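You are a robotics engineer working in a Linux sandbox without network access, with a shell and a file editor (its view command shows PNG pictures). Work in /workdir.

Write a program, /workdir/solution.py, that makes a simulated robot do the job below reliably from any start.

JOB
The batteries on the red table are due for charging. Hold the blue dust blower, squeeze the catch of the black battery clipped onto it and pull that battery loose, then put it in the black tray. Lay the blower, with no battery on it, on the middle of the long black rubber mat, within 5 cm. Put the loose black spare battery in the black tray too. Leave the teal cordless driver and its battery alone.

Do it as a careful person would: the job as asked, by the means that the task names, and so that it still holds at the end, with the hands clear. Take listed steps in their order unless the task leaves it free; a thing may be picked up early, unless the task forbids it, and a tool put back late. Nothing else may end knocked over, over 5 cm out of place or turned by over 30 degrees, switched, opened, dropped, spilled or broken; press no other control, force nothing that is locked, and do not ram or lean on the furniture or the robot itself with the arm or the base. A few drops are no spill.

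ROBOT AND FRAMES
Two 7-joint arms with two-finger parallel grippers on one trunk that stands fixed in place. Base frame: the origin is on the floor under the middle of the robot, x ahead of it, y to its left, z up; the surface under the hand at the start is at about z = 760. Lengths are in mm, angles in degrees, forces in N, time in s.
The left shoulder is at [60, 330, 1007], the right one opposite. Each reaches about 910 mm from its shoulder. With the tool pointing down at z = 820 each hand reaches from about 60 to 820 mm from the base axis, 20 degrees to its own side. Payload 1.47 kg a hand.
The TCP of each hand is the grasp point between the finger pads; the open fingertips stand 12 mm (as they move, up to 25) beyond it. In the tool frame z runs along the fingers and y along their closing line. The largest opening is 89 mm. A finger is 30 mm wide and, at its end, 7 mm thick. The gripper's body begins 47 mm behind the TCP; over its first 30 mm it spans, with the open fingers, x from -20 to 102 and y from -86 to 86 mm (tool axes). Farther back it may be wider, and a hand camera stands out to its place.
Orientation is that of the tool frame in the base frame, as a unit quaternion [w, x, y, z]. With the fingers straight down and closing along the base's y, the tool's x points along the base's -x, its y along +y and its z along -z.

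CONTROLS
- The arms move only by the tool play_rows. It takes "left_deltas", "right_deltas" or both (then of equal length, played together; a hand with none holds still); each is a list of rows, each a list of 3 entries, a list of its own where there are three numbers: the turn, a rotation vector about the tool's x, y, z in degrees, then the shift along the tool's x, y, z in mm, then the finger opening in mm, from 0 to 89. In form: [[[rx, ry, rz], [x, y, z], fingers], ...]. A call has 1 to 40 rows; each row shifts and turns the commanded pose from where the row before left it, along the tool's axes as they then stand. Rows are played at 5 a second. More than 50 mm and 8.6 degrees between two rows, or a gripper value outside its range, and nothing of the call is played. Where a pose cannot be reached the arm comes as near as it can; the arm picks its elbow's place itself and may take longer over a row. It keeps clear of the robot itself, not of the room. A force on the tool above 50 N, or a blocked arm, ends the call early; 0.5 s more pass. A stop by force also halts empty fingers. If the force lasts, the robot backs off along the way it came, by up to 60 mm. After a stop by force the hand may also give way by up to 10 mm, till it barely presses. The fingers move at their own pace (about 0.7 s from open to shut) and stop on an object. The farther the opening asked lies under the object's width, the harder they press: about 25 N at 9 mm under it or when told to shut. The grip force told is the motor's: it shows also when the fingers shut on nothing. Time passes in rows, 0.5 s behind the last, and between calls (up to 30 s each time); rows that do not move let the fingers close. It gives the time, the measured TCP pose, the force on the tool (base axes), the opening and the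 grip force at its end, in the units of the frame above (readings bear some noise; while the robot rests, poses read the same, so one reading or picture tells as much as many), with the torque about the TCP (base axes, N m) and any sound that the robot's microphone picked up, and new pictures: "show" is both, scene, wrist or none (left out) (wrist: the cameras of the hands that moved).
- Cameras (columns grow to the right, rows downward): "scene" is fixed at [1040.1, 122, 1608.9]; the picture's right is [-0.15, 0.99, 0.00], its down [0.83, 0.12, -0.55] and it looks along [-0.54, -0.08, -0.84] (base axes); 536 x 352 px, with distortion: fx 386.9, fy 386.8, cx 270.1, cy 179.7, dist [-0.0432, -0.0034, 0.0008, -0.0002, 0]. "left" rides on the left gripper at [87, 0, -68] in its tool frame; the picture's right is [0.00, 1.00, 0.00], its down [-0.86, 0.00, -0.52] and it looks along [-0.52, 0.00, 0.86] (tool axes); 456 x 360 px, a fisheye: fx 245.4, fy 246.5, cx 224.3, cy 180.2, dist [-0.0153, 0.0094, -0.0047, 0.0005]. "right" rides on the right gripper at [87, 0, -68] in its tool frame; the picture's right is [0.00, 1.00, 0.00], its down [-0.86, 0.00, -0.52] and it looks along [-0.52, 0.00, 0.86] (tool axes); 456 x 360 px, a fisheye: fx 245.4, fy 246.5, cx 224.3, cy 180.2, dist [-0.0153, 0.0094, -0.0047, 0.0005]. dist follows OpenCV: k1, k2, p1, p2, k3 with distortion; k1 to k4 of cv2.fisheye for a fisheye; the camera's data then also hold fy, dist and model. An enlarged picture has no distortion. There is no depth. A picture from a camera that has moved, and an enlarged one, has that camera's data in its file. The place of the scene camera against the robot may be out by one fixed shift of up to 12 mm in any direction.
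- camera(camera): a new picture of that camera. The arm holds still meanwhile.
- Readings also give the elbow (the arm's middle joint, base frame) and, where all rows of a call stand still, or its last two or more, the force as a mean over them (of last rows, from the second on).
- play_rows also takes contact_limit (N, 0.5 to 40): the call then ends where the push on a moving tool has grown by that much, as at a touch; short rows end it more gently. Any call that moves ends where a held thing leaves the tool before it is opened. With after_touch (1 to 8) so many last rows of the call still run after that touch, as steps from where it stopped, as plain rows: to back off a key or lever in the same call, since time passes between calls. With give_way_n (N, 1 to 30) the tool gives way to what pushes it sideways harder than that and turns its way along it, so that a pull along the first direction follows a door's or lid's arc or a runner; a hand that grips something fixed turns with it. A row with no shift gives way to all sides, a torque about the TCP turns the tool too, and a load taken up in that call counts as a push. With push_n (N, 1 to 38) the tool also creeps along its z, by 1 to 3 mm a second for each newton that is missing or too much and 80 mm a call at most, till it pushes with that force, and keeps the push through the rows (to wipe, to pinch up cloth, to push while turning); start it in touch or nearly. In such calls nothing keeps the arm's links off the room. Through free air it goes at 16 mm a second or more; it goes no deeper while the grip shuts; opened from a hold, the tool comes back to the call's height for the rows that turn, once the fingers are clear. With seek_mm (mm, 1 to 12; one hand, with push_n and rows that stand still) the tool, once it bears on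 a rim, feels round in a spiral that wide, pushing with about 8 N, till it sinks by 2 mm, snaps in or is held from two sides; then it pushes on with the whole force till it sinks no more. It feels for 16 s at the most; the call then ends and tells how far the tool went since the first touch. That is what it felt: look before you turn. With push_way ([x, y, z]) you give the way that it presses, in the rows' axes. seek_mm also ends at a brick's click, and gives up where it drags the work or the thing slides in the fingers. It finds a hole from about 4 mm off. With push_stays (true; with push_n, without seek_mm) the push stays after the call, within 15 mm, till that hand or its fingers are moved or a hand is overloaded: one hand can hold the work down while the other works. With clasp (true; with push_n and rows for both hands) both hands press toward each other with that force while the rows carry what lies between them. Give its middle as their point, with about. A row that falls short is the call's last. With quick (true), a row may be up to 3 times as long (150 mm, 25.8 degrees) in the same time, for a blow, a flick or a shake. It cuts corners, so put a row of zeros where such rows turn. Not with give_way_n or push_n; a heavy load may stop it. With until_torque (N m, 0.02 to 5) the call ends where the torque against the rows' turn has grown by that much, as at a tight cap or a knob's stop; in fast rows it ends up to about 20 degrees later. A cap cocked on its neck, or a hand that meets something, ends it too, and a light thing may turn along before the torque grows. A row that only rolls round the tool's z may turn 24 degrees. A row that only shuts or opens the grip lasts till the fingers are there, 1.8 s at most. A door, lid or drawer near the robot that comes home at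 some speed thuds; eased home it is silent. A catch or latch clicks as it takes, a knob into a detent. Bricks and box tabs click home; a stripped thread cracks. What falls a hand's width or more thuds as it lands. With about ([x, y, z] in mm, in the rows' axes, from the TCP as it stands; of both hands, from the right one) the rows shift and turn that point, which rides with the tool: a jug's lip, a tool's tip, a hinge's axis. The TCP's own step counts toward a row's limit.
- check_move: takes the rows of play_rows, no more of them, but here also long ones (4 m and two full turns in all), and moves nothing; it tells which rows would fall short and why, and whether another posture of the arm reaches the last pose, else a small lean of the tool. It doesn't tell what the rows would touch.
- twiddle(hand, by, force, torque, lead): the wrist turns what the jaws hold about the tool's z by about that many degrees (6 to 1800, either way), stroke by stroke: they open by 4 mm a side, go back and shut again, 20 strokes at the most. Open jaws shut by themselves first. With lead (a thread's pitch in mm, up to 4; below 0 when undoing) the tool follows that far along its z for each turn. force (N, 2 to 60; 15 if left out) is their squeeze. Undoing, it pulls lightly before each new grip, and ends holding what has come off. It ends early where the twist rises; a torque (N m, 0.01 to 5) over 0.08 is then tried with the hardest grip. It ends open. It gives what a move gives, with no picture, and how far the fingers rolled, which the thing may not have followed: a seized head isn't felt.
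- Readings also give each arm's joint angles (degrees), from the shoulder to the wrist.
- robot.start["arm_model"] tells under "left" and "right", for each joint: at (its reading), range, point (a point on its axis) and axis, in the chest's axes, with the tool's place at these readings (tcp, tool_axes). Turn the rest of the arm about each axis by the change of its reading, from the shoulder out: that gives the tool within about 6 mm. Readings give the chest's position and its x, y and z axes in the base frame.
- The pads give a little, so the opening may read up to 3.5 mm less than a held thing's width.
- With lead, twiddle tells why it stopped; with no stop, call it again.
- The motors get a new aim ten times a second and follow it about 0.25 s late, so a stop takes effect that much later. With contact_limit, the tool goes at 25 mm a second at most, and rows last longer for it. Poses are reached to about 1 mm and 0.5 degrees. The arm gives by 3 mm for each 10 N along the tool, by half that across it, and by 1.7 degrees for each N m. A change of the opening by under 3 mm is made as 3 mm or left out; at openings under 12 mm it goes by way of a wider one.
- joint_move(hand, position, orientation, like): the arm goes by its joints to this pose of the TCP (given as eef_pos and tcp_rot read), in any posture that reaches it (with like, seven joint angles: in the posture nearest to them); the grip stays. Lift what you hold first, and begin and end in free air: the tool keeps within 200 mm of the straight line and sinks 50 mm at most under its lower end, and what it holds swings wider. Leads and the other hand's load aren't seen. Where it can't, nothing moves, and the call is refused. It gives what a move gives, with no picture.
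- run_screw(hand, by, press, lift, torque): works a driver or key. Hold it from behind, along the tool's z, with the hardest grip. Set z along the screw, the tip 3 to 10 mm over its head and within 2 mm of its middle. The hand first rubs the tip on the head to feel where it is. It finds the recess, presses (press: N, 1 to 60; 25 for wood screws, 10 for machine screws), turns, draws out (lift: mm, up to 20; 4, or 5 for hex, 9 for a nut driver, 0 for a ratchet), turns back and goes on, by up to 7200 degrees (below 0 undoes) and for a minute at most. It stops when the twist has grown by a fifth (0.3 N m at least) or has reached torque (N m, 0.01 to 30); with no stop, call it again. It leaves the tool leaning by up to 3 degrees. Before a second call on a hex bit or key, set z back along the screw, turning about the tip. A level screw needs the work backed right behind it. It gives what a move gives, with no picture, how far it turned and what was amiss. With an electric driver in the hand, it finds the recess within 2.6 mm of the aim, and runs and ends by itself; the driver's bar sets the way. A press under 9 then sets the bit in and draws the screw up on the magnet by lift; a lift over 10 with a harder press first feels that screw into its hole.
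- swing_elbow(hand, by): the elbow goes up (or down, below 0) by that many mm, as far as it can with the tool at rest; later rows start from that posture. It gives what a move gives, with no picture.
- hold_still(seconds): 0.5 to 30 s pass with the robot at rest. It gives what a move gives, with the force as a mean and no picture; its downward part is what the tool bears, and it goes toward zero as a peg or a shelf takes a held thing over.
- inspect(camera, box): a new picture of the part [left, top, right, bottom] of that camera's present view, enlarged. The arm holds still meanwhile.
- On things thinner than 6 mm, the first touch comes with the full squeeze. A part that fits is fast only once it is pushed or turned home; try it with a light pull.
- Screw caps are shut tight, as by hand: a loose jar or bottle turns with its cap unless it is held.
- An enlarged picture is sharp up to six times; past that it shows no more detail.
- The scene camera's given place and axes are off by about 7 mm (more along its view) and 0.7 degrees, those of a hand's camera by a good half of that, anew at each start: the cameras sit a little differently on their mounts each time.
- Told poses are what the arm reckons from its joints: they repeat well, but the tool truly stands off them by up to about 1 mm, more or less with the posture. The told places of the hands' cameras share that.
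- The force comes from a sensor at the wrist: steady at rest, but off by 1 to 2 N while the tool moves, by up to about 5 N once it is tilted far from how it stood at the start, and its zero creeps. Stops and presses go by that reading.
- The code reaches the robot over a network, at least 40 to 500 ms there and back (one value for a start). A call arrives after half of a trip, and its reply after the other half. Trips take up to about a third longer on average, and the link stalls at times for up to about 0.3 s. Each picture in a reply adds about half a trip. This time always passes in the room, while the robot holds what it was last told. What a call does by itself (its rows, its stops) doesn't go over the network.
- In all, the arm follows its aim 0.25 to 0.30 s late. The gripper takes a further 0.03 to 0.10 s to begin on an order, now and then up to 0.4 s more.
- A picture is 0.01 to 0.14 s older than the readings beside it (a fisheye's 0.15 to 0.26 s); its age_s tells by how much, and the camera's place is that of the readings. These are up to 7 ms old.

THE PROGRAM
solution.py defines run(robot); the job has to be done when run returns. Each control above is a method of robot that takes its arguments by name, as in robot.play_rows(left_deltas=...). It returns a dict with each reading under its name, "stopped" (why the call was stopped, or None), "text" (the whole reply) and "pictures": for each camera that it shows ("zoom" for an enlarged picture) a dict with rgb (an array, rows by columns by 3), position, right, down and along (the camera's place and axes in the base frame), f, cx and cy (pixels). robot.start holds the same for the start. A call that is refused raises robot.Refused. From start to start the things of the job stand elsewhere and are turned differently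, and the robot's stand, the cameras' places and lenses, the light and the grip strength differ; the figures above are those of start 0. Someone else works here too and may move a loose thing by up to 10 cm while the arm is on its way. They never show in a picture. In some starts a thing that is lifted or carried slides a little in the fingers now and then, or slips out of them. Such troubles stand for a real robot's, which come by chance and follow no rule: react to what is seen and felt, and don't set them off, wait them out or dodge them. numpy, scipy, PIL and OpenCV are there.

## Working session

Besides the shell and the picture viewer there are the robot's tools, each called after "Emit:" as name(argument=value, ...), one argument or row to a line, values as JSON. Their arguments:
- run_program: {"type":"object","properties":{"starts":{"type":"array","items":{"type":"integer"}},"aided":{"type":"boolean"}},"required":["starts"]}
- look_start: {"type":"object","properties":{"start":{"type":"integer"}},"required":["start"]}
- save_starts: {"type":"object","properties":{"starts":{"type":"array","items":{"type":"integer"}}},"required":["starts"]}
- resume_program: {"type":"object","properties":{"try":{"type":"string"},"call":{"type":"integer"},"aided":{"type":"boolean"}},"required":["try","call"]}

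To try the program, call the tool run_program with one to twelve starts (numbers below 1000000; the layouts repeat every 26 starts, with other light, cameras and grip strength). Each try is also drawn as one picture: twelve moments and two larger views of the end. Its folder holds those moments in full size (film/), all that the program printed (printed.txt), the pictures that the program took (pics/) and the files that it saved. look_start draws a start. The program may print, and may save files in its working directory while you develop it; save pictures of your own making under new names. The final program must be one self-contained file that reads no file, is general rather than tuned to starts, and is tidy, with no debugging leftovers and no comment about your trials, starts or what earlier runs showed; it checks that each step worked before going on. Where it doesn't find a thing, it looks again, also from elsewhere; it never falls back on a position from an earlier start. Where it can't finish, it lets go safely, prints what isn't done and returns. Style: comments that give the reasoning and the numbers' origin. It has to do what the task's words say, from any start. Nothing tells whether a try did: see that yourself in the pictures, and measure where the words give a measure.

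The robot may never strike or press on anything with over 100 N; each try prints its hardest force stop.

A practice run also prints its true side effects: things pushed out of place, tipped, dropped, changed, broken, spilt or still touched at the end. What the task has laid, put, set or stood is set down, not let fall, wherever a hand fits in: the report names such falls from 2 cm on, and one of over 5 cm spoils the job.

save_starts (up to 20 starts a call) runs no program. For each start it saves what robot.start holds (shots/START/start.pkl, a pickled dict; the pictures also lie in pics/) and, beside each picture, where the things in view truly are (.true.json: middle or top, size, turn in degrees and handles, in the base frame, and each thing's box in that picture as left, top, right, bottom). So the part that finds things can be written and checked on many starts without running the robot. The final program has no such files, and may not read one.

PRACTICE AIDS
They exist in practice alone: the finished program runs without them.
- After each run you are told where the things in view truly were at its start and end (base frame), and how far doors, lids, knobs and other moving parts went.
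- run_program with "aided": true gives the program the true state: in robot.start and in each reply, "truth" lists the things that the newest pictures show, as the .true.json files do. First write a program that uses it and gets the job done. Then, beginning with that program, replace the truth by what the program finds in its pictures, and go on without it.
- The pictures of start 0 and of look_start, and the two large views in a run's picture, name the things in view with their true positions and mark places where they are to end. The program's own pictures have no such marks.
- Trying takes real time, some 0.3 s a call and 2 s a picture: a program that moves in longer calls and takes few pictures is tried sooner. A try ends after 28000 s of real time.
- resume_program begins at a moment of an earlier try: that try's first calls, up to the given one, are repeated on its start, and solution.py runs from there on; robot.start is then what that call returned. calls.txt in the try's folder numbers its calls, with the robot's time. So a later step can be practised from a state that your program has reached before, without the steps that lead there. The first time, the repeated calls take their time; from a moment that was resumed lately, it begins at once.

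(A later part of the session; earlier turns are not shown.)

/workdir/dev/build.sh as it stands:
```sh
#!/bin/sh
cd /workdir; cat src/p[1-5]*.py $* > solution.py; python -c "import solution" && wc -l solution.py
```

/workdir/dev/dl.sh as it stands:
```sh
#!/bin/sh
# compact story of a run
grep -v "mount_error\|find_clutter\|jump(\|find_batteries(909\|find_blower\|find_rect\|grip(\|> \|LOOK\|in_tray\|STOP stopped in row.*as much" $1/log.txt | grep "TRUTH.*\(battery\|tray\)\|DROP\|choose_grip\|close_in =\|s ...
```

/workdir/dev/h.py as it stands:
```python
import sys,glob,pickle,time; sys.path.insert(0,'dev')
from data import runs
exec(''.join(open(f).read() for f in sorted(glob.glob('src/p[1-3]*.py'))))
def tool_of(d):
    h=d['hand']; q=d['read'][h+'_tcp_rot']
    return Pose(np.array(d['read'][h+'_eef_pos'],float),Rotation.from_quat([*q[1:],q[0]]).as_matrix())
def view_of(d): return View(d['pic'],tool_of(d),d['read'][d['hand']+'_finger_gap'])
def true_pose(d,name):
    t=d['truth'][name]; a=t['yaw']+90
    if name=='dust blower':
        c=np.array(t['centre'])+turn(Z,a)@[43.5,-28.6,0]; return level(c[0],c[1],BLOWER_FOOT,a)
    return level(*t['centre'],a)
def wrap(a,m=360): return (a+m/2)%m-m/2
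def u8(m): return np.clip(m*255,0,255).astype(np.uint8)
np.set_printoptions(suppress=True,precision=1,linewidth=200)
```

```bash
cd /workdir; cat src/p3_find.py
```

```text
# ----------------------------------------------------------------------------------- finding

REACHED = np.array([[250, -550], [960, 500]])      # corners of the part of the table within reach


def placed(points, places, turns):
    """The points of one shape at many poses."""
    return points @ turns.transpose(0, 2, 1) + places[:, None]


def eye_in(view, places, turns):
    """The camera's place in the frames of many poses."""
    return (view.eye.p - places)[:, None] @ turns


@functools.cache
def edge_points(*half):
    """Points along a box's edges, and the normals of the two faces that meet at each."""
    half = np.array(half)
    edges = [(half * (s * a + t * b + along * c), s * a, t * b)
             for a, b, c in ((X, Y, Z), (Y, Z, X), (Z, X, Y)) for s in (1, -1) for t in (1, -1)
             for along in np.linspace(-1, 1, int(16 * half @ c / half[0]) + 2)[1:-1]]
    return [np.array(column) for column in zip(*edges)]


def outline_of(view, half, places, turns, margin):
    """For a box at many poses: points just within and without its edges, and their shares in its outline."""
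    points, first, second = edge_points(*half)
    # An edge belongs to the outline if just one of its two faces is turned to the camera.
    sight = eye_in(view, places, turns) - points
    outline = ((sight * first).sum(2) > 0) != ((sight * second).sum(2) > 0)
    inner, outer = (placed(points + s * (first + second), places, turns) for s in (-margin, margin))
    return inner, outer, outline / outline.sum(1, keepdims=True).clip(1)


def sweep(picture, places, pattern, radius, headings, count):
    """The `count` best (x, y, heading) for a pattern in a picture from above."""
    step = places[1, 0, 0] - places[0, 0, 0]
    ticks = np.arange(-(radius // step), radius // step + 1) * step
    kernels = [np.float32(pattern(grid(ticks, ticks, [0]) @ turn(Z, h))) for h in headings]
    scores = np.array([cv2.filter2D(picture, -1, kernel.reshape(len(ticks), -1),
                                    borderType=cv2.BORDER_CONSTANT) for kernel in kernels])
    best, peaks = scores.max(0), []
    for _ in range(count):
        i, j = np.unravel_index(best.argmax(), best.shape)
        peaks.append([*places[i, j, :2], headings[scores[:, i, j].argmax()]])
        best[np.linalg.norm(places - places[i, j], axis=2) < 40] = -np.inf
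    return peaks


def find_rectangle(view, half, hidden):
    """The black mat or tray, or None.  `hidden` lists (pose, parts) of things to pass over."""
    vivid = view.light + 2.5 * view.colour         # rises from a black thing to anything else
    weight = view.free.copy()
    for pose, parts in hidden:
        weight *= 1 - view.cover(pose, parts)

    def pattern(points):
        beyond = (np.abs(points) - half)[:, :2].max(1)
        return -np.sign(beyond) * (np.abs(beyond) < 12)

    def score(rows):
        places = np.column_stack([rows[:, :2], np.full(len(rows), TABLE + half[2])])
        inner, outer, shares = outline_of(view, half, places, turn(Z, rows[:, 2]), 3)
        (dark, a), (beside, b) = (view.sample(points, vivid, weight) for points in (inner, outer))
        return (shares * a * b * np.tanh((beside - dark) / 0.5)).sum(1)

    picture, places = view.from_above(REACHED, TABLE + 1.5 * half[2], 5, (view.black - 0.5) * weight)
    seeds = sweep(picture, places, pattern, 1.3 * half[0] + 12, np.arange(-90, 90, 3), 3)
    best, quality = max((best_fit(score, seed, [5, 5, 2]) for seed in seeds), key=lambda fit: fit[1])
    # A whole outline scores 0.9; over 0.5 means that more than two of its sides are there.
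    return level(*best[:2], TABLE + half[2], best[2]) if quality > 0.5 else None


def find_blower(view, guess=None):
    """The blower, upright, from the overlap of its blue parts with the picture's blue; or None."""
    gain = (2 * view.blue - 1) * view.free
    seat = [box(SEAT - BATTERY, SEAT + BATTERY, 99)]

    def total(row, values):
        pose = level(*row[:2], BLOWER_FOOT, row[2])
        mask = view.cover(pose, BLOWER_BLUE)
        if view.eye.p[2] > BLOWER_FOOT + SEAT[2]:        # the battery may be on or off: pass it over
            mask &= ~view.cover(pose, seat)
        return cv2.mean(values, mask)[0] * cv2.countNonZero(mask)

    def score(rows):
        return np.array([total(row, gain) for row in rows])

    if guess is None:
        # The housing is the widest patch of blue; the nozzle and handle then tell the heading.
        picture, places = view.from_above(REACHED, BLOWER_FOOT + HOUSING_MIDDLE, 5, view.blue)
        (x, y, _), = sweep(picture, places, lambda points: np.linalg.norm(points, axis=1) < 75, 75, [0], 1)
        rows = grid(x + np.arange(-40, 41, 20), y + np.arange(-40, 41, 20), np.arange(-180, 180, 20))
        start = rows[score(rows).argmax()]
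    else:
        start = [*guess.p[:2], guess.heading]
    best, overlap = best_fit(score, start, [10, 10, 8], rounds=10, count=42)
    # Three quarters of it must be blue, which leaves room for glare; a few pixels don't count.
    return level(*best[:2], BLOWER_FOOT, best[2]) if overlap > 0.5 * (total(best, view.free) + 500) else None


class Sighting(NamedTuple):
    """A battery in a picture.  With its label there is no doubt about the face that it lies on."""
    labelled: bool
    score: float
    pose: Pose


class BatteryFit:
    """Rates and refines the poses of a battery that lies on the height `floor` near a place."""

    TOP = grid(np.arange(-18, 18.1, 1.5), np.arange(-21, 21.1, 1.5), [BATTERY[2]])
    CATCH = grid([BATTERY[0] + 3.5], [-11, -4, 4, 11], [-5, 2, 9])
    BODY = grid([-29, -20, 20, 29], [-21, -7, 7, 21], [-12, 0, 12])
    WEIGHTS = np.array([1.5, 0.7, 0.3, 0.3])

    def __init__(self, view, place, floor):
        self.view, self.floor = view, floor
        self.pixel = np.linalg.norm(place - view.eye.p) / view.FOCAL       # mm that a pixel spans
        self.shades = cv2.GaussianBlur(np.exp(view.light), (0, 0), 0.8 / self.pixel)
        self.own = np.maximum(view.black, view.cyan)                       # a battery's colours
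        self.ink = label_ink(self.TOP, math.hypot(0.8, 0.8 * self.pixel))

    def signs(self, places, turns):
        """What the label, the outline, the catch and the black body each say for the poses."""
        view, eye = self.view, eye_in(self.view, places, turns)
        shade, free = view.sample(placed(self.TOP, places, turns), self.shades, view.free)
        shade, ink = (v - (v * free).sum(1, keepdims=True) / free.sum(1, keepdims=True).clip(1)
                      for v in (shade, self.ink))
        match = (shade * ink * free).sum(1) / np.sqrt(((shade ** 2 + 25) * free).sum(1)
                                                      * (ink ** 2).sum(1) + 1e-9)
        # The label matches by 0.9; a fan's white hub, the nearest thing to it, by 0.75 at most.
        # Where it faces the camera, a poor match speaks against the pose.
        facing = (eye[:, 0, 2] - BATTERY[2]) / np.linalg.norm(eye[:, 0], axis=1)
        label = (match - 0.6) * ramp(facing, 0.15, 0.35)

        # Against the table the outline is a step in colour; against the tray, the mat or glare, one
        # in shade.  The edges are rounded, which takes 1.3 mm off it.
        inner, outer, shares = outline_of(view, BATTERY - 1.3, places, turns, self.pixel + 1.5)
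        inner, outer = (np.array(view.sample(points, view.colour, view.light, view.free, self.own))
                        for points in (inner, outer))
        step = np.tanh((outer[0] - inner[0]).clip(0) / 0.12 + np.abs(outer[1] - inner[1]) / 0.5)
        outline = (shares * inner[2] * outer[2] * ((step + 0.3) * inner[3] - 0.3)).sum(1)

        # The catch is hidden where the line of sight passes through the battery's end face.
        sight = eye - self.CATCH
        at_face = self.CATCH + sight * 3.5 / (-sight[..., :1]).clip(1e-3)
        shows = (np.abs(at_face[..., 1:]) > BATTERY[1:] - 1).any(2)
        cyan, free = view.sample(placed(self.CATCH, places, turns), view.cyan, view.free)
        return np.array([label, outline, (shows * free * (1.4 * cyan - 0.4)).mean(1),
                         view.sample(placed(self.BODY, places, turns), self.own).mean(1)])

    def refine(self, guess, spread, tilt=0):
        """The best pose near `guess`, tilted against it only if `tilt` is given; and its signs."""
        def poses(rows):
            turns = Rotation.from_rotvec(rows[:, 2:], degrees=True).as_matrix() @ guess.R
            return np.column_stack([rows[:, :2], self.floor + half_height(turns)]), turns

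        best, _ = best_fit(lambda rows: self.WEIGHTS @ self.signs(*poses(rows)), [*guess.p[:2], 0, 0, 0],
                           [spread, spread, tilt, tilt, 1.5 * spread], 14 if tilt else 9, 120)
        places, turns = poses(best[None])
        return Pose(places[0], turns[0]), self.signs(places, turns)[:, 0]

    def confirm(self, guess):
        """The sighting of a battery near `guess`, or None.  It lies flat unless it clearly leans."""
        pose, signs = self.refine(Pose(guess.p, flattened(guess.R)), 4)
        score = self.WEIGHTS @ signs
        if signs[0] < 0.27 and lean(guess.R) > 20:
            # Two more freedoms always fit a little better, so a leaning pose has to win by 0.15.
            leaning, others = self.refine(guess, 4, tilt=6)
            if self.WEIGHTS @ others - 0.15 > score and lean(leaning.R) > 20:
                pose, signs, score = leaning, others, self.WEIGHTS @ others - 0.15
        label, outline, catch, body = signs
        shaped = label > -0.05 and outline > 0.4 and catch > -0.1 and body > 0.75
        return Sighting(label > 0.22, score, pose) if label > 0.22 or shaped else None


def label_seeds(view, floor, region):
    """Poses where the label of an upright battery may be."""
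    (shade, black, free), places = view.from_above(region, floor + 2 * BATTERY[2], 1.5,
                                                   np.exp(view.light), view.black, view.free)
    # Keep the detail of the letters' size, at even contrast, where the ground is black.
    fine = cv2.GaussianBlur(shade, (0, 0), 0.7) - cv2.GaussianBlur(shade, (0, 0), 2)
    fine *= free / np.sqrt(cv2.GaussianBlur(fine ** 2, (0, 0), 8) + 4)
    fine *= ramp(cv2.GaussianBlur(black, (0, 0), 14), 0.2, 0.5)
    peaks = sweep(fine, places, lambda points: label_ink(points, 1.3) - label_ink(points, 3), 25,
                  np.arange(-180, 180, 8), 4)
    return [level(x, y, floor + BATTERY[2], heading) for x, y, heading in peaks]


def catch_seeds(view, floor, region, known):
    """Poses of a battery that has tumbled, with its catch on a patch of cyan.

    It may lie on any face, or lean on the tray's rim or its fellow by one end or one side."""
    _, _, sizes, centres = cv2.connectedComponentsWithStats(np.uint8(view.cyan * view.free > 0.5))
    for centre in centres[1:][sizes[1:, cv2.CC_STAT_AREA] >= 8]:
        ray = view.ray(centre)
        spot = view.eye.p + ray * (floor + BATTERY[2] - view.eye.p[2]) / min(ray[2], -0.01)
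        if (spot[:2] < region[0]).any() or (spot[:2] > region[1]).any() or any(
                np.linalg.norm(spot - battery.out([BATTERY[0] + CATCH, 0, 0])) < 15 for battery in known):
            continue
        fit = BatteryFit(view, spot, floor)
        for face in [*turn(X, [0, 90, 180, 270, 38, -38]), *turn(Y, [-90, -30, 30])]:
            turns = turn(Z, np.arange(0, 360, 8)) @ face
            catches = turns @ fit.CATCH.mean(0)
            heights = floor + half_height(turns) + catches[:, 2]
            places = view.eye.p + np.outer((heights - view.eye.p[2]) / ray[2], ray) - catches
            best = (fit.WEIGHTS @ fit.signs(places, turns)).argmax()
            yield Pose(places[best], turns[best])


def distinct(sightings):
    """The batteries' poses, the surest first.  Sightings within 45 mm are of one battery."""
    kept = []
    for *_, pose in sorted(sightings, key=lambda sighting: sighting[:2], reverse=True):
        if all(apart(pose, other)[0] > 45 for other in kept):
            kept.append(pose)
    return kept


def find_batteries(view, floor, region):
    """Sightings of the batteries in a region that lie on the height `floor`."""
    def confirmed(seeds):
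        return filter(None, (BatteryFit(view, seed.p, floor).confirm(seed) for seed in seeds))

    # Fans have much the same outline, so a battery has to show either its label or its catch.
    upright = [seen for seen in confirmed(label_seeds(view, floor, region)) if seen.labelled]
    tumbled = confirmed(catch_seeds(view, floor, region, [seen.pose for seen in upright]))
    return upright + [seen for seen in tumbled if seen.score > 0.8]      # true ones score about 1


def battery_near(view, guess, floor, others=()):
    """The battery at `guess`, else the nearest within the 10 cm that it may have been moved; or None."""
    seen = BatteryFit(view, guess.p, floor).confirm(guess)
    if seen and seen.labelled:
        return seen.pose
    # Without its label it looks alike on opposite faces: keep to the guess unless it is clearly worse.
    found = distinct(find_batteries(view, floor, guess.p[:2] + [[-130], [130]])
                     + ([seen._replace(score=seen.score + 0.15)] if seen else []))
    return min((pose for pose in found if all(apart(pose, other)[0] > 45 for other in others)),
               key=lambda pose: apart(pose, guess)[0], default=None)


def find_clutter(views, mat, known):
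    """Points of whatever else stands on the table: those that no view shows against bare ground."""
    points = grid(*[np.arange(a, b, 8) for a, b in REACHED.T], np.arange(TABLE + 12, TABLE + 130, 10))
    points = points.reshape(-1, len(np.unique(points[:, 2])), 3)
    bare = taken = 0
    for view in views:
        covered = sum(cv2.dilate(view.cover(pose, parts), np.ones((9, 9))) for pose, parts in known)
        telling = view.free * (covered == 0)
        ground = np.maximum(view.table, cv2.dilate(view.cover(mat, [box(-MAT, MAT, 50)]), np.ones((5, 5))))
        seen, free = view.sample(points, telling, telling * cv2.medianBlur(np.float32(ground), 5))
        bare, taken = bare + (free > 0.3), taken + (seen - free > 0.7)
    # Things stand on the table, so all that is over a bare place is bare as well.
    return points[(np.cumsum(bare, 1) == 0) & (taken >= 2)]
```

```bash
cd /workdir; cat src/p4_arm.py
```

```text
# -------------------------------------------------------------------------------------- arms

OPEN = 89.0
SAFE = 1090.0                   # a joint move may sink by 50 mm, and still clears all on the table
LOOKING_DOWN = axes(-Z, Y)      # the camera then looks across the table, toward the robot's right
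ELBOW_UP = [[20, 10, 0, 90, 0, 90, roll] for roll in (-120, 0, 120)]      # postures to start from


class Arm:
    """One arm: its readings, its kinematics, its moves and its camera."""

    def __init__(self, robot, readings, side):
        self.robot, self.readings, self.side = robot, readings, side
        self.opening = OPEN
        self.finger_views, self.mount = [], np.zeros(3)
        model = robot.start["arm_model"][side]
        chest = Pose(np.array(readings["chest position"]), np.array(readings["chest axes"]).T)
        self.zero = np.array(model["at"])
        self.points = chest.out(model["point"])
        self.axes = [unit(chest.R @ axis) for axis in model["axis"]]
        self.tool = Pose(chest.out(model["tcp"]), chest.R @ np.array(model["tool_axes"]).T)
        # Plans keep 10 degrees off the stops, and the elbow (straight at 21) a little bent.
        self.ranges = np.array(model["range"]) + [10, -10]
        self.ranges[3, 0] = 48
        self.parking = Pose(np.array([430, math.copysign(380, self.points[0, 1]), 1150]), LOOKING_DOWN)

    @property
    def pose(self):
        w, *xyz = self.readings[self.side + "_tcp_rot"]
        return Pose(np.array(self.readings[self.side + "_eef_pos"], float),
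                    Rotation.from_quat([*xyz, w]).as_matrix())

    @property
    def joints(self):
        return np.array(self.readings[self.side + "_joint angles"], float)

    @property
    def gap(self):
        return self.readings[self.side + "_finger_gap"]

    @property
    def load(self):
        """The downward force on the tool."""
        return -self.readings[self.side + "_ft_force"][2]

    def forward(self, joints):
        """For rows of joint angles: the tool's places and axes, and the joints' points and axes."""
        R, shift = np.tile(np.eye(3), (len(joints), 1, 1)), np.zeros((len(joints), 3))
        points, hinges = [], []
        for point, axis, angles in zip(self.points, self.axes, (joints - self.zero).T):
            points.append(R @ point + shift)
            hinges.append(R @ axis)
            R = R @ turn(axis, angles)
            shift = points[-1] - R @ point
        return R @ self.tool.p + shift, R @ self.tool.R, np.stack(points, 1), np.stack(hinges, 1)

    def solve(self, poses, postures):
        """Joint angles for each pose, near its posture (damped least squares); and which reach."""
        places, turns = map(np.array, zip(*poses))
        postures = np.broadcast_to(np.array(postures, float), (len(poses), 7))
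        joints = postures.copy()
        for step in range(60):
            p, R, points, hinges = self.forward(joints)
            error = np.hstack([(places - p) / 300, np.cross(R, turns, axis=1).sum(2) / 2])
            rates = np.concatenate([np.cross(hinges, p[:, None] - points) / 300, hinges], 2)
            drift = np.radians(postures - joints)[:, None] * (0.2 if step < 35 else 0)
            change = drift + np.linalg.solve(rates.transpose(0, 2, 1) @ rates + 1e-3 * np.eye(6),
                                             (error[:, None] - drift @ rates).transpose(0, 2, 1)
                                             ).transpose(0, 2, 1) @ rates.transpose(0, 2, 1)
            change = change[:, 0] / (np.abs(change).max(2) / 0.3).clip(1)
            joints = (joints + np.degrees(change)).clip(*self.ranges.T)
        return joints, (np.linalg.norm(places - p, axis=1) < 1) & (np.abs(R - turns).max((1, 2)) < 0.02)

    def postures(self, poses, choices=ELBOW_UP):
        """For each pose the joint angles nearest to one of the choices, and how far off (inf: no reach)."""
        choices = np.array(choices, float)
        joints, reached = self.solve([pose for pose in poses for _ in choices], np.tile(choices, (len(poses), 1)))
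        joints, reached = joints.reshape(len(poses), -1, 7), reached.reshape(len(poses), -1)
        strain = np.where(reached, np.abs(joints - choices)[..., :6].sum(2) + np.abs(joints[..., 6]), np.inf)
        return joints[np.arange(len(poses)), strain.argmin(1)], strain.min(1)

    def overhead(self, pose, posture):
        """A pose at a safe height over this one, drawn toward the shoulder till it is in reach."""
        high = pose.at_height(max(pose.p[2], SAFE))
        inward = unit((self.points[0] - high.p) * [1, 1, 0])
        poses = [high.shifted(inward * distance) for distance in range(0, 321, 20)]
        joints, reached = self.solve(poses, posture)
        if not reached.any():
            raise Trouble(f"the {self.side} hand finds no way up")
        return poses[reached.argmax()], joints[reached.argmax()]

    def play(self, rows, **options):
        """Plays rows; False if the robot stopped them."""
        for first in range(0, len(rows), 40):
            reply = self.robot.play_rows(**{self.side + "_deltas": rows[first:first + 40]}, **options)
            self.readings.update(reply)
            if reply["stopped"]:
                return False
        return True

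    def move(self, *poses, step=40, touch=None):
        """Goes straight from pose to pose, ending at a push of `touch` N; True if it arrives."""
        rows, last = [], self.pose
        for pose in poses:
            distance, angle = apart(last, pose)
            count = math.ceil(max(distance, 5.5 * angle, 1) / step)          # 7 degrees to 40 mm
            spin = Rotation.from_matrix(last.R.T @ pose.R).as_rotvec(degrees=True) / count
            rows += [[spin.tolist(), ((pose.p - last.p) @ last.R @ turn(spin, i) / count).tolist(), self.opening]
                     for i in range(count)]
            last = pose
        return self.play(rows, **({"contact_limit": touch} if touch else {})) and max(apart(self.pose, last)) < 6

    def grip(self, opening):
        self.opening = float(opening)
        self.play([[[0, 0, 0], [0, 0, 0], self.opening]] * 2)

    def lower(self):
        """Lowers what the hand holds till it touches whatever is under it."""
        self.move(self.pose.at_height(TABLE + 25), step=3, touch=3)

    def let_off(self):
        """Opens just enough and draws the hand off upward."""
        self.grip(min(OPEN, self.gap + 20))
        self.move(self.pose.shifted(60 * Z), step=10, touch=8)

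    def rise(self):
        if self.pose.p[2] < SAFE - 20:
            self.move(self.overhead(self.pose, self.joints)[0])

    def jump(self, pose, joints, splits=2):
        """A joint move; where the robot finds no way, by way of the posture half-way there."""
        x, y, z, w = Rotation.from_matrix(pose.R).as_quat().tolist()
        try:
            self.readings.update(self.robot.joint_move(hand=self.side, position=pose.p.tolist(),
                                                       orientation=[w, x, y, z], like=joints.tolist()))
        except self.robot.Refused as refusal:
            if not splits:
                raise Trouble(f"the {self.side} arm can't move on: {refusal}") from None
            halfway = (self.joints + joints) / 2
            p, R, _, _ = self.forward(halfway[None])
            self.jump(*self.overhead(Pose(p[0], R[0]), halfway), splits - 1)
            self.jump(pose, joints, splits - 1)

    def travel(self, pose, postures=ELBOW_UP):
        """Brings the empty hand to a safe height over `pose`, in the posture for it."""
        self.rise()
        self.opening = OPEN
        if self.gap < OPEN - 2:
            self.grip(OPEN)
        pose, joints = self.overhead(pose, self.postures([pose], postures)[0][0])
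        if max(apart(self.pose, pose)) > 5:
            self.jump(pose, joints)

    def look(self):
        view = View(self.robot.camera(camera=self.side)["pictures"][self.side], self.pose, self.gap)
        if self.gap > OPEN - 1 and self.pose.p[2] > SAFE - 20 and len(self.finger_views) < 4:
            self.finger_views.append(view)
            self.mount = mount_error(self.finger_views)
        view.correct(self.mount)
        return view

    def body(self, joints):
        """Points on the middle line of the forearm, which is about 50 mm in radius."""
        points = self.forward(np.atleast_2d(joints))[2]
        return np.linspace(points[:, 3], points[:, 5], 8, axis=1)
```

```bash
cd /workdir; cat src/p5_job.py
```

```text
# --------------------------------------------------------------------------------------- job

FLOOR = TABLE + SHEET / 2                  # what a battery lies on: the table, the mat or the tray
BLOWER_TOP = BLOWER_FOOT + HOUSING_MIDDLE + HOUSING_THICKNESS / 2
BATTERY_POINTS = box(-BATTERY, BATTERY + [CATCH, 0, 0], 6)
# A battery can slide this far down the pads and still be held.  The gap doesn't tell of it, and
# the tray is too light to be felt, so every carry leaves room for it.
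SLIDE = 22.0

# The left hand lies level and pinches the housing from above and below.  Coming from 22 degrees
# off the blower's x it points at the centre of weight, and passes beside the nozzle.
PINCH_TURNS = (22, 32, 12, 45)
PINCH_HEIGHT = BLOWER_FOOT + HOUSING_MIDDLE
PINCH_RADIUS = 65.0                        # 3 mm short of where the lower finger meets the neck
PINCH_OPENING = 70.0                       # 11 mm over and under the housing
PINCH_POSTURE = [[12, 25, 25, 130, -135, 84, 65]]
SQUEEZE_POSTURE = [[20, 20, 10, 90, 40, 55, -70]]


class Grip(NamedTuple):
    """A way to take a battery: the tool's pose, the opening before and the gap after shutting."""
    pose: Pose
    opening: float
    width: float


def pinch_pose(blower, angle):
    way = turn(Z, blower.heading + angle) @ X
    return Pose(blower.p + HOUSING_MIDDLE * Z, axes(way, np.cross(way, Z))).back(PINCH_RADIUS)


def squeeze_grip(battery, tilt):
    """The grip, end to end, that presses the catch of the battery on the blower.

    The catch hinges at its top, so the closing line dips toward it by `tilt`: that finger's corner
    then bears low on the catch, 4 mm over the housing, and the other finger keeps above the left
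    hand's.  The hand leans 30 degrees toward its own shoulder, to reach and to see the label.
    """
    down = turn(X, 30) @ -Z
    R = battery.R @ turn(Y, tilt) @ axes(down, Y)
    corner = battery.out([BATTERY[0] + 2, -6, 4 - BATTERY[2]])
    width = 2 * BATTERY[0] + CATCH
    return Grip(Pose(corner + R @ [15, 1 - width / 2, -fingertip(width)], R), OPEN, width)


def loose_grips(battery):
    """Ways to take a battery off what it lies on, each with a cost for how awkward it is."""
    floor = battery.p[2] - half_height(battery.R)
    # Gripping end to end would press the catch and leaves little room, so it comes last.
    for across, width, middle, cost in ((Y, 2 * BATTERY[1], 0, 0), (Z, 2 * BATTERY[2], 0, 0),
                                        (X, 2 * BATTERY[0] + CATCH, CATCH / 2, 80)):
        if abs(battery.R[2] @ across) > 0.7:
            continue
        # Leaning further toward the camera's side, the hand would see the label edge-on.
        for sign, pitch, roll in itertools.product((1, -1), (-15, 0, 15, 30, 45), (0, 12, -12)):
            line = sign * battery.R @ across
            x = unit(np.cross(line, -Z))
            R = axes(np.cross(x, line), x) @ turn(Y, pitch) @ turn(X, roll)
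            # The pads' ends lie on the battery's middle, but the fingers stay 7 mm off the floor.
            pose = Pose(battery.out(middle * across), R).back(10)
            tips = pose.out(grid([-15, 15], [-width / 2 - 8, width / 2 + 8], [fingertip(width)]))
            pose = pose.shifted(max(0, floor + 7 - tips[:, 2].min()) * Z)
            yield Grip(pose, min(OPEN, width + 20), width), cost + abs(pitch) / 3 + abs(roll)


def between(a, b, step):
    """Poses from `a` to `b`, both included, at most `step` apart."""
    spin = Rotation.from_matrix(b.R @ a.R.T).as_rotvec(degrees=True)
    count = math.ceil(max(apart(a, b)[0], 3 * apart(a, b)[1], 1) / step)
    return [Pose(a.p + share * (b.p - a.p), turn(spin, share) @ a.R) for share in np.linspace(0, 1, count + 1)]


def clearance(room, points, enough=25):
    """How far the nearest of the points is from anything in the room, up to `enough`."""
    return min(enough, room.query(points, distance_upper_bound=enough)[0].min())


class Job:
    def __init__(self, robot):
        readings = dict(robot.start)
        self.left, self.right = Arm(robot, readings, "left"), Arm(robot, readings, "right")
        self.mat = self.tray = self.blower = None
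        self.batteries = []                # those that lie about or in the tray
        self.clutter = None
        self.pinch_gap = None              # set while the left hand holds the blower
        self.failed_grips = []

    # ---- looking round

    def travel(self, arm, pose, postures=ELBOW_UP):
        """Brings a hand over `pose`, with the other out of its way unless that holds the blower."""
        other = self.right if arm is self.left else self.left
        if self.pinch_gap is None:
            other.travel(other.parking)
        arm.travel(pose, postures)

    def survey(self, count):
        """Looks the table over, from more and more places till all is found, with `count` batteries."""
        self.mat = self.tray = self.blower = None
        views, sightings = [], []
        for arm, x, y in ((self.left, 560, 250), (self.right, 430, -60), (self.right, 600, -60),
                          (self.right, 560, -220), (self.right, 450, 80), (self.left, 660, 170),
                          (self.left, 420, 120), (self.left, 560, 400)):
            self.travel(arm, Pose(np.array([x, y, 1150.0]), LOOKING_DOWN))
            view = arm.look()
            views.append(view)
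            if arm is self.left:
                self.blower = self.blower or find_blower(view)
                self.mat = self.mat or find_rectangle(view, MAT, [(self.blower, BLOWER)] if self.blower else [])
            elif self.tray is None:
                self.see_tray(view)
            # Near looks place a battery best, so they count for more.
            sightings += [seen._replace(score=seen.score - apart(seen.pose, view.eye)[0] / 400)
                          for seen in find_batteries(view, FLOOR, REACHED) + self.on_blower(view)]
            self.batteries = distinct(sightings)[:2]
            if len(views) >= 3 and self.blower and self.mat and self.tray and len(self.batteries) >= count:
                break
        for name in ("blower", "mat", "tray"):
            if getattr(self, name) is None:
                raise Trouble(f"the {name} is not to be seen")
        known = [(self.blower, BLOWER), (self.tray, [box(-TRAY, TRAY, 50)])]
        self.clutter = find_clutter(views, self.mat, known + [(pose, [BATTERY_POINTS]) for pose in self.batteries])

    def on_blower(self, view):
        """Sightings of a battery on the blower's top."""
        if self.blower is None:
            return []
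        found = find_batteries(view, BLOWER_TOP, self.blower.p[:2] + [[-HOUSING_RADIUS], [HOUSING_RADIUS]])
        return [seen for seen in found if np.linalg.norm(self.blower.into(seen.pose.p)[:2]) < HOUSING_RADIUS]

    def room(self, without=None):
        """Points on all that a hand might hit, but for the table and the battery at `without`."""
        points = [self.clutter, self.tray.out(tray_walls()), self.blower.out(np.vstack(BLOWER))]
        points += [pose.out(BATTERY_POINTS) for pose in self.batteries if pose is not without]
        if self.pinch_gap:
            points.append(self.left.pose.out(hand_points(self.pinch_gap)))
        return cKDTree(np.vstack(points))

    def in_tray(self, battery):
        """Whether it lies flat and within the walls, give or take the 5 mm that the looks are off."""
        corners = self.tray.into(battery.out(box(-BATTERY, BATTERY, 99)))
        return (np.abs(corners[:, :2]) < TRAY[:2] - TRAY_WALL + 5).all() and lean(battery.R) < 15

    # ---- the blower

    def hold_blower(self):
        arm = self.left
        for attempt in range(4):
            pinches = [pinch_pose(self.blower, angle) for angle in PINCH_TURNS]
            reached = np.isfinite(arm.postures(pinches, PINCH_POSTURE)[1])
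            if not reached.any():
                raise Trouble("the blower is out of the left hand's reach")
            angle = PINCH_TURNS[reached.argmax()]
            front = pinch_pose(self.blower, angle).back(50)
            if max(apart(arm.pose, front)) > 30:
                self.travel(arm, front, PINCH_POSTURE)
            arm.grip(PINCH_OPENING)
            seen = arm.move(front, touch=4) and find_blower(arm.look(), self.blower)
            if seen and max(apart(seen, self.blower)) < 20:
                # From above and from the side the camera's errors tend opposite ways: take the mean.
                self.blower = self.blower.shifted((seen.p - self.blower.p) / 2)
                if self.pinch(pinch_pose(self.blower, angle)):
                    return
                arm.grip(PINCH_OPENING)
                arm.move(front, step=15, touch=8)
            self.survey(1)
        raise Trouble("the left hand gets no hold of the blower")

    def pinch(self, pose):
        """Feels for the neck with the lower finger, which sets the depth, and shuts on the housing."""
        arm = self.left
        if not arm.move(pose.back(15), step=10, touch=3) or arm.move(pose.back(-15), step=2, touch=3):
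            return False
        held = arm.pose.back(3).at_height(PINCH_HEIGHT)
        arm.move(held)
        arm.grip(0)
        if abs(arm.gap - HOUSING_THICKNESS) > 2.5:
            return False
        self.blower, self.pinch_gap = self.blower.following(pose, held), arm.gap
        return True

    def blower_sits_firm(self):
        """The gap tells: it widens as soon as the housing sags between the pads."""
        return -3 < self.left.gap - self.pinch_gap < 0.6

    def carry_blower(self, goal):
        """Lifts the blower just off the mat and sets it down at `goal`, taking a new hold if it slips."""
        arm = self.left
        for attempt in range(5):
            if self.pinch_gap is None:
                self.hold_blower()
            if attempt and apart(self.blower, goal)[0] < 10 and apart(self.blower, goal)[1] < 6:
                return
            start = arm.pose.at_height(PINCH_HEIGHT)
            way = between(start, start.following(self.blower, goal), 60)
            for pose in way:                               # 14 mm, of which the hand sags 4
                arrived = arm.move(pose.shifted(14 * Z), step=4 if pose is way[0] else 10)
                if not (arrived and self.blower_sits_firm()):
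                    break
            end = pose if arrived else Pose(arm.pose.p, flattened(arm.pose.R)).at_height(PINCH_HEIGHT)
            self.blower = self.blower.following(start, end)
            arm.move(end.shifted(-2 * Z), step=2, touch=14)              # till the mat bears its 11 N
            if pose is way[-1] and arrived and self.blower_sits_firm():
                return
            self.release_blower()
        raise Trouble("the blower keeps slipping in the left hand")

    def release_blower(self):
        arm = self.left
        arm.grip(PINCH_OPENING + 10)
        self.pinch_gap = None
        arm.move(arm.pose.back(55), step=10, touch=8)

    def lay_blower(self):
        """Lays it so that its foot and its outline's middle are each only 26 mm off the mat's middle."""
        for attempt in range(4):
            goal = Pose(self.mat.p - self.blower.R @ BLOWER_MIDDLE / 2, self.blower.R).at_height(BLOWER_FOOT)
            if self.pinch_gap is None and apart(self.blower, goal)[0] < 15:
                return
            if attempt < 3:
                self.carry_blower(goal)
                self.release_blower()
                self.survey(2)
        raise Trouble("the blower does not come to lie on the middle of the mat")

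    # ---- the batteries

    def close_in(self, arm, grip, battery):
        """Brings the fingers round the battery, with two more looks, as it may have been moved.

        Gives where it was last seen, or None, and whether it is now gripped."""
        floor = battery.p[2] - half_height(battery.R)
        others = [pose for pose in self.batteries if apart(pose, battery)[0] > 45]
        pose = grip.pose
        arm.grip(grip.opening)
        for distance, slack in ((110, 14), (45, 5)):
            seen = arm.move(pose.back(distance), touch=4) and battery_near(arm.look(), battery, floor, others)
            if not seen or max(apart(seen, battery)) > slack:
                break
            pose, battery = pose.following(battery, seen), seen
        else:
            if arm.move(pose.back(12), touch=4) and arm.move(pose, step=2, touch=3):
                arm.grip(0)
                if -4 < arm.gap - grip.width < 7:       # wider if aslant, or on an unpressed catch
                    return seen, True
                arm.grip(grip.opening)
            self.failed_grips.append(pose)
        if (arm.pose.p - pose.p) @ pose.R[:, 2] > -100:
            arm.move(pose.back(110), touch=8)
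        return seen or None, False

    def unclip(self):
        """Squeezes the catch and pulls; gives the battery's pose in the hand's hold, or None if it fell."""
        arm = self.right
        for tilt in (12, 12, 16, 8, 12):
            if not self.blower_sits_firm():
                self.release_blower()
                self.hold_blower()
            seat = Pose(self.blower.out(SEAT), self.blower.R)
            self.travel(arm, squeeze_grip(seat, tilt).pose.back(200), SQUEEZE_POSTURE)
            found = distinct(self.on_blower(arm.look()))
            if not found:
                return None
            battery = found[0]
            battery, gripped = self.close_in(arm, squeeze_grip(battery, tilt), battery)
            if not gripped:
                continue
            start, unloaded = arm.pose, arm.load
            # Freed, it comes off with 15 N and weighs 2 N; far more means that the catch still holds.
            if (arm.move(start.shifted(20 * Z), step=1.5, touch=25) and arm.load - unloaded < 7
                    and arm.move(start.shifted(45 * Z), step=5, touch=10) and arm.gap > 2 * BATTERY[0] - 5):
                return battery.following(start, arm.pose)
            if arm.gap > 2 * BATTERY[0] - 5:
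                arm.move(start, step=2, touch=30)
            arm.grip(OPEN)
            arm.move(arm.pose.back(110), step=10, touch=8)
        raise Trouble("the battery does not come off the blower")

    def choose_grip(self, battery):
        """The hand, grip and posture that take the battery most easily and keep clear of the room."""
        room, plans = self.room(without=battery), []
        grips, costs = zip(*loose_grips(battery))
        for arm, extra in ((self.right, 0), (self.left, 20)):
            joints, strain = arm.postures([grip.pose for grip in grips])
            reached = np.isfinite(strain) & arm.solve([grip.pose.back(110) for grip in grips], joints)[1]
            for i in np.flatnonzero(reached):
                grip, hand = grips[i], hand_points(grips[i].opening)
                swept = np.vstack([grip.pose.back(distance).out(hand) for distance in (0, 25, 55, 110)])
                gaps = np.append(room.query(swept, distance_upper_bound=15)[0],
                                 [swept[:, 2].min() - TABLE + 10, clearance(room, arm.body(joints[i]), 75) - 50])
                crowding = 6 * max(0, 15 - gaps.min()) + np.count_nonzero(gaps < 6) / 2
                tried = sum(max(apart(grip.pose, pose)) < 20 for pose in self.failed_grips)
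                plans.append((costs[i] + extra + strain[i] / 12 + crowding + 30 * tried, arm, grip, joints[i]))
        if not plans:
            raise Trouble("a battery lies out of both hands' reach")
        return min(plans, key=lambda plan: plan[0])[1:]

    def choose_slot(self, arm, battery, room):
        """The battery's pose in the tray: well clear of everything, toward an end, turned little."""
        choices = grid([-65, -45, 0, 45, 65], [-25, 0, 25], np.arange(-90, 91, 15))
        slots = []
        for along, across, angle in choices:
            R = turn(Z, angle) @ flattened(battery.R)
            slots.append(Pose(self.tray.out([along, across, 0]), R).at_height(TABLE + SHEET + half_height(R)))
        tools = [arm.pose.following(battery, slot) for slot in slots]
        _, reached = arm.solve(tools, arm.joints)
        if not reached.any():
            raise Trouble(f"the {arm.side} hand can't reach into the tray")
        hand = hand_points(min(OPEN, arm.gap + 20))

        def cost(i):
            space = clearance(room, np.vstack([slots[i].out(BATTERY_POINTS), tools[i].out(hand)]))
            along, across, angle = np.abs(choices[i])
            return -3 * space - along / 5 + across / 10 + angle / 8

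        return slots[min(np.flatnonzero(reached), key=cost)]

    def carry_battery(self, arm, battery, slot, room):
        """Carries it over the slot, as low as the things on the way allow; True if it arrives."""
        start = arm.pose
        load = np.vstack([BATTERY_POINTS, BATTERY_POINTS - SLIDE * Z @ battery.R,
                          battery.into(start.out(hand_points(arm.gap)))])
        way, heights = between(battery, slot, 25), []
        for pose in way:
            lowest = RIM + 11 + SLIDE + half_height(pose.R)
            blocked = (z for z in lowest + np.arange(180, -1, -12)
                       if clearance(room, pose.at_height(z).out(load), 11) < 11)
            heights.append(next(blocked, lowest - 12) + 12)
        heights = maximum_filter1d(heights, 3)             # up a step early, down a step late
        heights[0] = max(heights[0], battery.p[2])
        tools = [start.following(battery, pose.at_height(z)) for pose, z in zip(way, heights)]
        return arm.move(tools[0], step=5, touch=8) and arm.move(*tools[1:], touch=5)

    def stow(self, arm, battery):
        """Puts the held battery in the tray; True if it is then seen lying there."""
        start, width = arm.pose, arm.gap
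        for attempt in range(3):
            room, held = self.room(), battery.following(start, arm.pose)
            slot = self.choose_slot(arm, held, room)
            down = start.following(battery, slot)
            if self.carry_battery(arm, held, slot, room):
                arm.move(down.shifted(-8 * Z), step=2, touch=3)
                if arm.pose.p[2] < down.p[2] + SLIDE + 3:  # the rim or a battery would stop it at 32
                    break
            if arm.gap < width - 12:                       # it has slipped out
                break
            # Something is in the way, so the tray may have been moved: look again from above.
            arm.move(arm.pose.shifted(50 * Z), step=10)
            arm.rise()
            self.see_tray(arm.look())
        else:
            arm.lower()
        arm.let_off()
        arm.rise()
        view = arm.look()
        self.see_tray(view)
        seen = battery_near(view, slot, FLOOR, self.batteries)
        if seen:
            self.batteries.append(seen)
        return bool(seen) and self.in_tray(seen)

    def see_tray(self, view):
        hidden = [(self.mat, [box(-MAT, MAT, 50)])] if self.mat else []
        self.tray = find_rectangle(view, TRAY, hidden) or self.tray

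    def gather(self, count, last=None):
        """Sees to it that `count` batteries lie in the tray, leaving the one at `last` for last."""
        for attempt in itertools.count():
            loose = [pose for pose in self.batteries if not self.in_tray(pose)]
            if len(self.batteries) - len(loose) >= count:
                return
            if not loose or attempt == 12:
                raise Trouble("a battery can't be brought into the tray" if loose else "a battery is not to be seen")
            battery = max(loose, key=lambda pose: apart(pose, last or self.tray)[0])
            arm, grip, joints = self.choose_grip(battery)
            self.travel(arm, grip.pose.back(110), [joints])
            seen, gripped = self.close_in(arm, grip, battery)
            self.batteries = [pose for pose in self.batteries if pose is not battery]
            if gripped:
                self.stow(arm, seen)
            if gripped or seen is None:
                self.survey(2)
            else:
                self.batteries.append(seen)

    # ---- the steps

    def take_battery_off(self):
        self.survey(2)
        spare = next((pose for pose in self.batteries if pose.p[2] < BLOWER_TOP), None)
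        self.batteries = [pose for pose in self.batteries if pose.p[2] < BLOWER_TOP]
        # Nearer to the robot and to the right than the mat's middle, both hands reach the blower
        # well, and with the catch pointing just right of ahead they keep out of each other's way.
        spot = self.mat.out([-45, -35, 0])
        for _ in range(3):
            self.carry_blower(level(*spot[:2], BLOWER_FOOT, -14))
            battery = self.unclip()
            if battery is not None and self.stow(self.right, battery):
                return
            # It has slipped out of the fingers: either back onto the blower or onto the table.
            self.release_blower()
            self.survey(2)
            if all(pose.p[2] < BLOWER_TOP for pose in self.batteries):
                return self.gather(1, last=spare)
            self.batteries = [pose for pose in self.batteries if pose.p[2] < BLOWER_TOP]
        raise Trouble("the battery stays on the blower")

    def let_go(self):
        """Sets down whatever is still held, and parks both hands high over the table's near edge."""
        if self.pinch_gap:
            self.left.move(self.left.pose.at_height(PINCH_HEIGHT), step=2, touch=14)
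            self.release_blower()
        for arm in (self.right, self.left):
            if arm.opening == 0:
                arm.lower()
                arm.let_off()
        for arm in (self.right, self.left):
            arm.travel(arm.parking)


def run(robot):
    job = Job(robot)
    steps = [("the blower's battery pulled off and put in the tray", job.take_battery_off),
             ("the blower laid on the middle of the mat", job.lay_blower),
             ("the spare battery put in the tray", lambda: job.gather(2)),
             ("a last check that the blower still lies in place", job.lay_blower)]
    try:
        while steps:
            steps[0][1]()
            steps.pop(0)
    except (Trouble, robot.Refused) as trouble:
        print(f"Stopped, as {trouble}.  Not done: {'; '.join(name for name, _ in steps)}.")
    try:
        job.let_go()
    except (Trouble, robot.Refused) as trouble:
        print(f"The hands are not parked, as {trouble}.")
```

```bash
cd /workdir; dev/dl.sh runs/023_start8; echo; ls runs/023_start8; cat dev/tail.py; cat dev/drop.py
```

```text
b(750,121,926 h-8 t0) s(475,-36,777 h30 t0) t(470,-220,777 h0 t0) b(752,122,940 h-8 t0) b(701,107,941 h-10 t0) b(651,94,940 h-11 t0) b(603,81,940 h-14 t0) b(553,66,940 h-15 t0) b(553,66,927 h-15 t0) ci[<554 67 926 h-15 z>, True] b(557,66,944 h-16 t1) b(554,66,973 h-15 t0) b(478,-102,858 h-15 t0) b(490,-94,867 h-45 t43) DROP at 9/15 turn 42 b(482,-100,791 h-1 t50) t(470,-226,777 h-1 t0) stow = False ci[<481 -104 792 h-2 z[-0.04, -0.7, 0.71]>, False] ci[<485 -100 792 h-1 z[-0.03, -0.78, 0.63]>, False] ci[<484 -101 794 h13 z[0.06, -0.63, 0.77]>, False] ci[<484 -100 792 h0 z[-0.0, -0.74, 0.67]>, False] ci[<482 -100 795 h10 z[0.07, -0.72, 0.69]>, False] b(485,-101,791 h-1 t49) ci[<481 -102 792 h0 z[0.01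, -0.75, 0.66]>, True] STOP stopped in row 10 (right hand): the held thing left the tool; the commanded pose is now the measured one b(477,-114,786 h-90 t90) stow = False b(476,-114,786 h12 t90) t(468,-226,778 h-2 t0) ci[<479 -115 787 h-2 z[-0.04, -1.0, 0.0]>, True] b(476,-114,850 h179 t91) t(468,-226,840 h-2 t1) b(440,-167,852 h175 t91) t(432,-279,842 h-2 t1) b(447,-169,860 h70 t82) t(433,-281,867 h-8 t33) DROP at 3/6 turn 31 b(478,-152,786 h268 t90) t(455,-279,777 h0 t0) stow = False ci[<479 -156 787 h1 z[0.03, -1.0, -0.0]>, False] ci[<480 -158 787 h12 z[0.21, -0.98, -0.0]>, False] ci[<481 -152 787 h2 z[0.04, -1.0, -0.0]>, False] ci[<477 -152 787 h1 z[0.03, -1.0, -0.0]>, False] ci[<477 -153 787 h0 z[0.02, -1.0, -0.0]>, False] 

calls.txt
data.pkl
film
film.png
log.txt
pics
printed.txt
solution.py


# ======== development tail
import sys, pickle, time, traceback
_LOG=[]; _DATA=[]; _T={}; _H={}
def _f(v):
    if isinstance(v,Grip): return 'Grip(%s w%d)'%(_f(v.pose),v.width)
    if isinstance(v,Sighting): return '%s%.2f%s'%('L' if v.labelled else 'u',v.score,_f(v.pose))
    if isinstance(v,Pose): return '<%.1f %.1f %.1f h%.1f z%s>'%(*v.p,v.heading,'' if v.R[2,2]>.9999 else np.round(v.R[:,2],2).tolist())
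    if isinstance(v,Arm): return v.side
    if isinstance(v,(list,tuple)): return '['+', '.join(_f(x) for x in v[:4])+(' ..%d'%len(v) if len(v)>4 else '')+']'
    if isinstance(v,np.ndarray): return str(np.round(v,1).tolist()) if v.size<9 else 'array%s'%(v.shape,)
    if isinstance(v,float): return '%.1f'%v
    if v is None or isinstance(v,(int,bool,str,np.bool_)): return str(v)
    return '.'
_depth=[0]
def _log(s): _LOG.append('  '*_depth[0]+s)
def _trace(owner,name,enter=False,extra=None):
    fn=owner[name] if isinstance(owner,dict) else getattr(owner,name)
    def w(*a,**k):
        head=name+'('+', '.join([_f(x) for x in a if _f(x)!='.']+['%s=%s'%(n,_f(x)) for n,x in k.items()])+')'
        if enter: _log('> '+head)
        _depth[0]+=1; t=time.process_time()
        try: r=fn(*a,**k)
        finally: _depth[0]-=1
        t=time.process_time()-t
        _log((name if enter else head)+' = '+_f(r)+(extra(a[0]) if extra else '')+(' cpu%.1f'%t if t>1 else '')); return r
    if isinstance(owner,dict): owner[name]=w
    else: setattr(owner,name,w)
_arm=lambda a:' | t%s %s F%s gap%s q%s'%(a.readings['clock'],_f(a.pose),a.readings[a.side+'_ft_force'],a.gap,a.joints.round().astype(int).tolist())
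for _n in('move','grip','jump'): _trace(Arm,_n,extra=_arm)
for _n in('survey','hold_blower','pinch','carry_blower','release_blower','lay_blower','close_in','unclip','stow','gather','let_go','carry_battery'): _trace(Job,_n,True)
for _n in('choose_grip','choose_slot','in_tray'): _trace(Job,_n)
for _n in('find_blower','find_rectangle','find_batteries','battery_near','mount_error','find_clutter'): _trace(globals(),_n)
class _Spy:
    def __init__(s,r): s.r=r; s.start=r.start; s.Refused=r.Refused; s.last=dict(r.start)
    def __getattr__(s,n):
        def call(**k):
            try: o=getattr(s.r,n)(**k)
            except s.Refused as e: _log('REFUSED %s %s'%(n,e)); raise
            if o.get('stopped'): _log('STOP '+o['stopped'][:120])
            if o.get('sound'): _log('SOUND %s'%o['sound'])
            for t in o.pop('truth',None) or []:
                if 'size' in t and 'centre' in t and 'fan' not in t['name']:
                    _T[t['name']]=t; k2=(t['centre'],t['yaw'],t['tilt']); old=_H.get(t['name'])
                    if old is None or np.abs(np.array(old[0])-k2[0]).max()>1.5 or abs(old[1]-k2[1])>1.5 or old[2]!=k2[2]:
                        if old is not None or any(w in t['name'] for w in('dust','battery','tray','mat')): _log('TRUTH %s %s h%s tilt%s'%(t['name'],k2[0],k2[1]+90,k2[2]))
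                        _H[t['name']]=k2
            s.last.update(o)
            if n=='camera': _DATA.append(dict(tag=str(len(_DATA)),hand=k['camera'],pic=o['pictures'][k['camera']],truth=dict(_T),read={a:b for a,b in s.last.items() if a.startswith(('left','right'))})); _log('LOOK %d'%(len(_DATA)-1))
            return o
        return call
_run=run
def run(robot):
    try: _run(_Spy(robot))
    except Exception: _log(traceback.format_exc()); print(traceback.format_exc()[-400:])
    finally:
        open('log.txt','w').write('\n'.join(_LOG)+'\n'); pickle.dump(_DATA,open('data.pkl','wb'))


# ======== fault injection: let the battery fall on the way
_carry=Job.carry_battery; _count=[0]
def _drop(self,arm,battery,slot,room):
    _count[0]+=1
    rng=np.random.default_rng(int(abs(arm.robot.start['right_eef_pos'][0]*10+arm.robot.start['left_eef_pos'][1]*1000))+_count[0])
    if _count[0] not in DROPS: return _carry(self,arm,battery,slot,room)
    move=arm.move; calls=[]
    def cut(*poses,**k):
        calls.append(1)
        if len(calls)==1: return move(*poses,**k)
        n=int(rng.integers(1,len(poses)*4//5+1)); move(*poses[:n],**k)
        a=rng.uniform(0,45); up=Pose(arm.pose.p+8*Z,arm.pose.R@turn(Y,a)@turn(X,rng.uniform(-30,30)))
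        move(up,touch=4); _log('DROP at %d/%d turn %d'%(n,len(poses),a)); arm.grip(OPEN); move(arm.pose.shifted(20*Z)); arm.grip(0); return False
    arm.move=cut
    try: return _carry(self,arm,battery,slot,room)
    finally: del arm.move
Job.carry_battery=_drop
DROPS=(1,3)
```

```bash
cd /workdir; dev/build.sh; cat dev/smoke.py | head -40; python dev/smoke.py; tail -5 solution.py
```

```text
1174 solution.py
exec(open('dev/h.py').read())
D=pickle.load(open('runs/021_start9/data.pkl','rb'))
v=view_of(D[0]); b=find_blower(v); m=find_rectangle(v,MAT,[(b,BLOWER)]); assert b and m
v=view_of(D[12]); t=Pose(np.array([454,-35,787.5]),turn(Z,3)@turn(X,-90)); print(battery_near(v,t,761.5).p, battery_near(view_of(D[13]),t,761.5).p)
[455.9 -41.5 787.5] [454.3 -44.  787.5]
        print(f"Stopped, as {trouble}.  Not done: {'; '.join(name for name, _ in steps)}.")
    try:
        job.let_go()
    except (Trouble, robot.Refused) as trouble:
        print(f"The hands are not parked, as {trouble}.")
```

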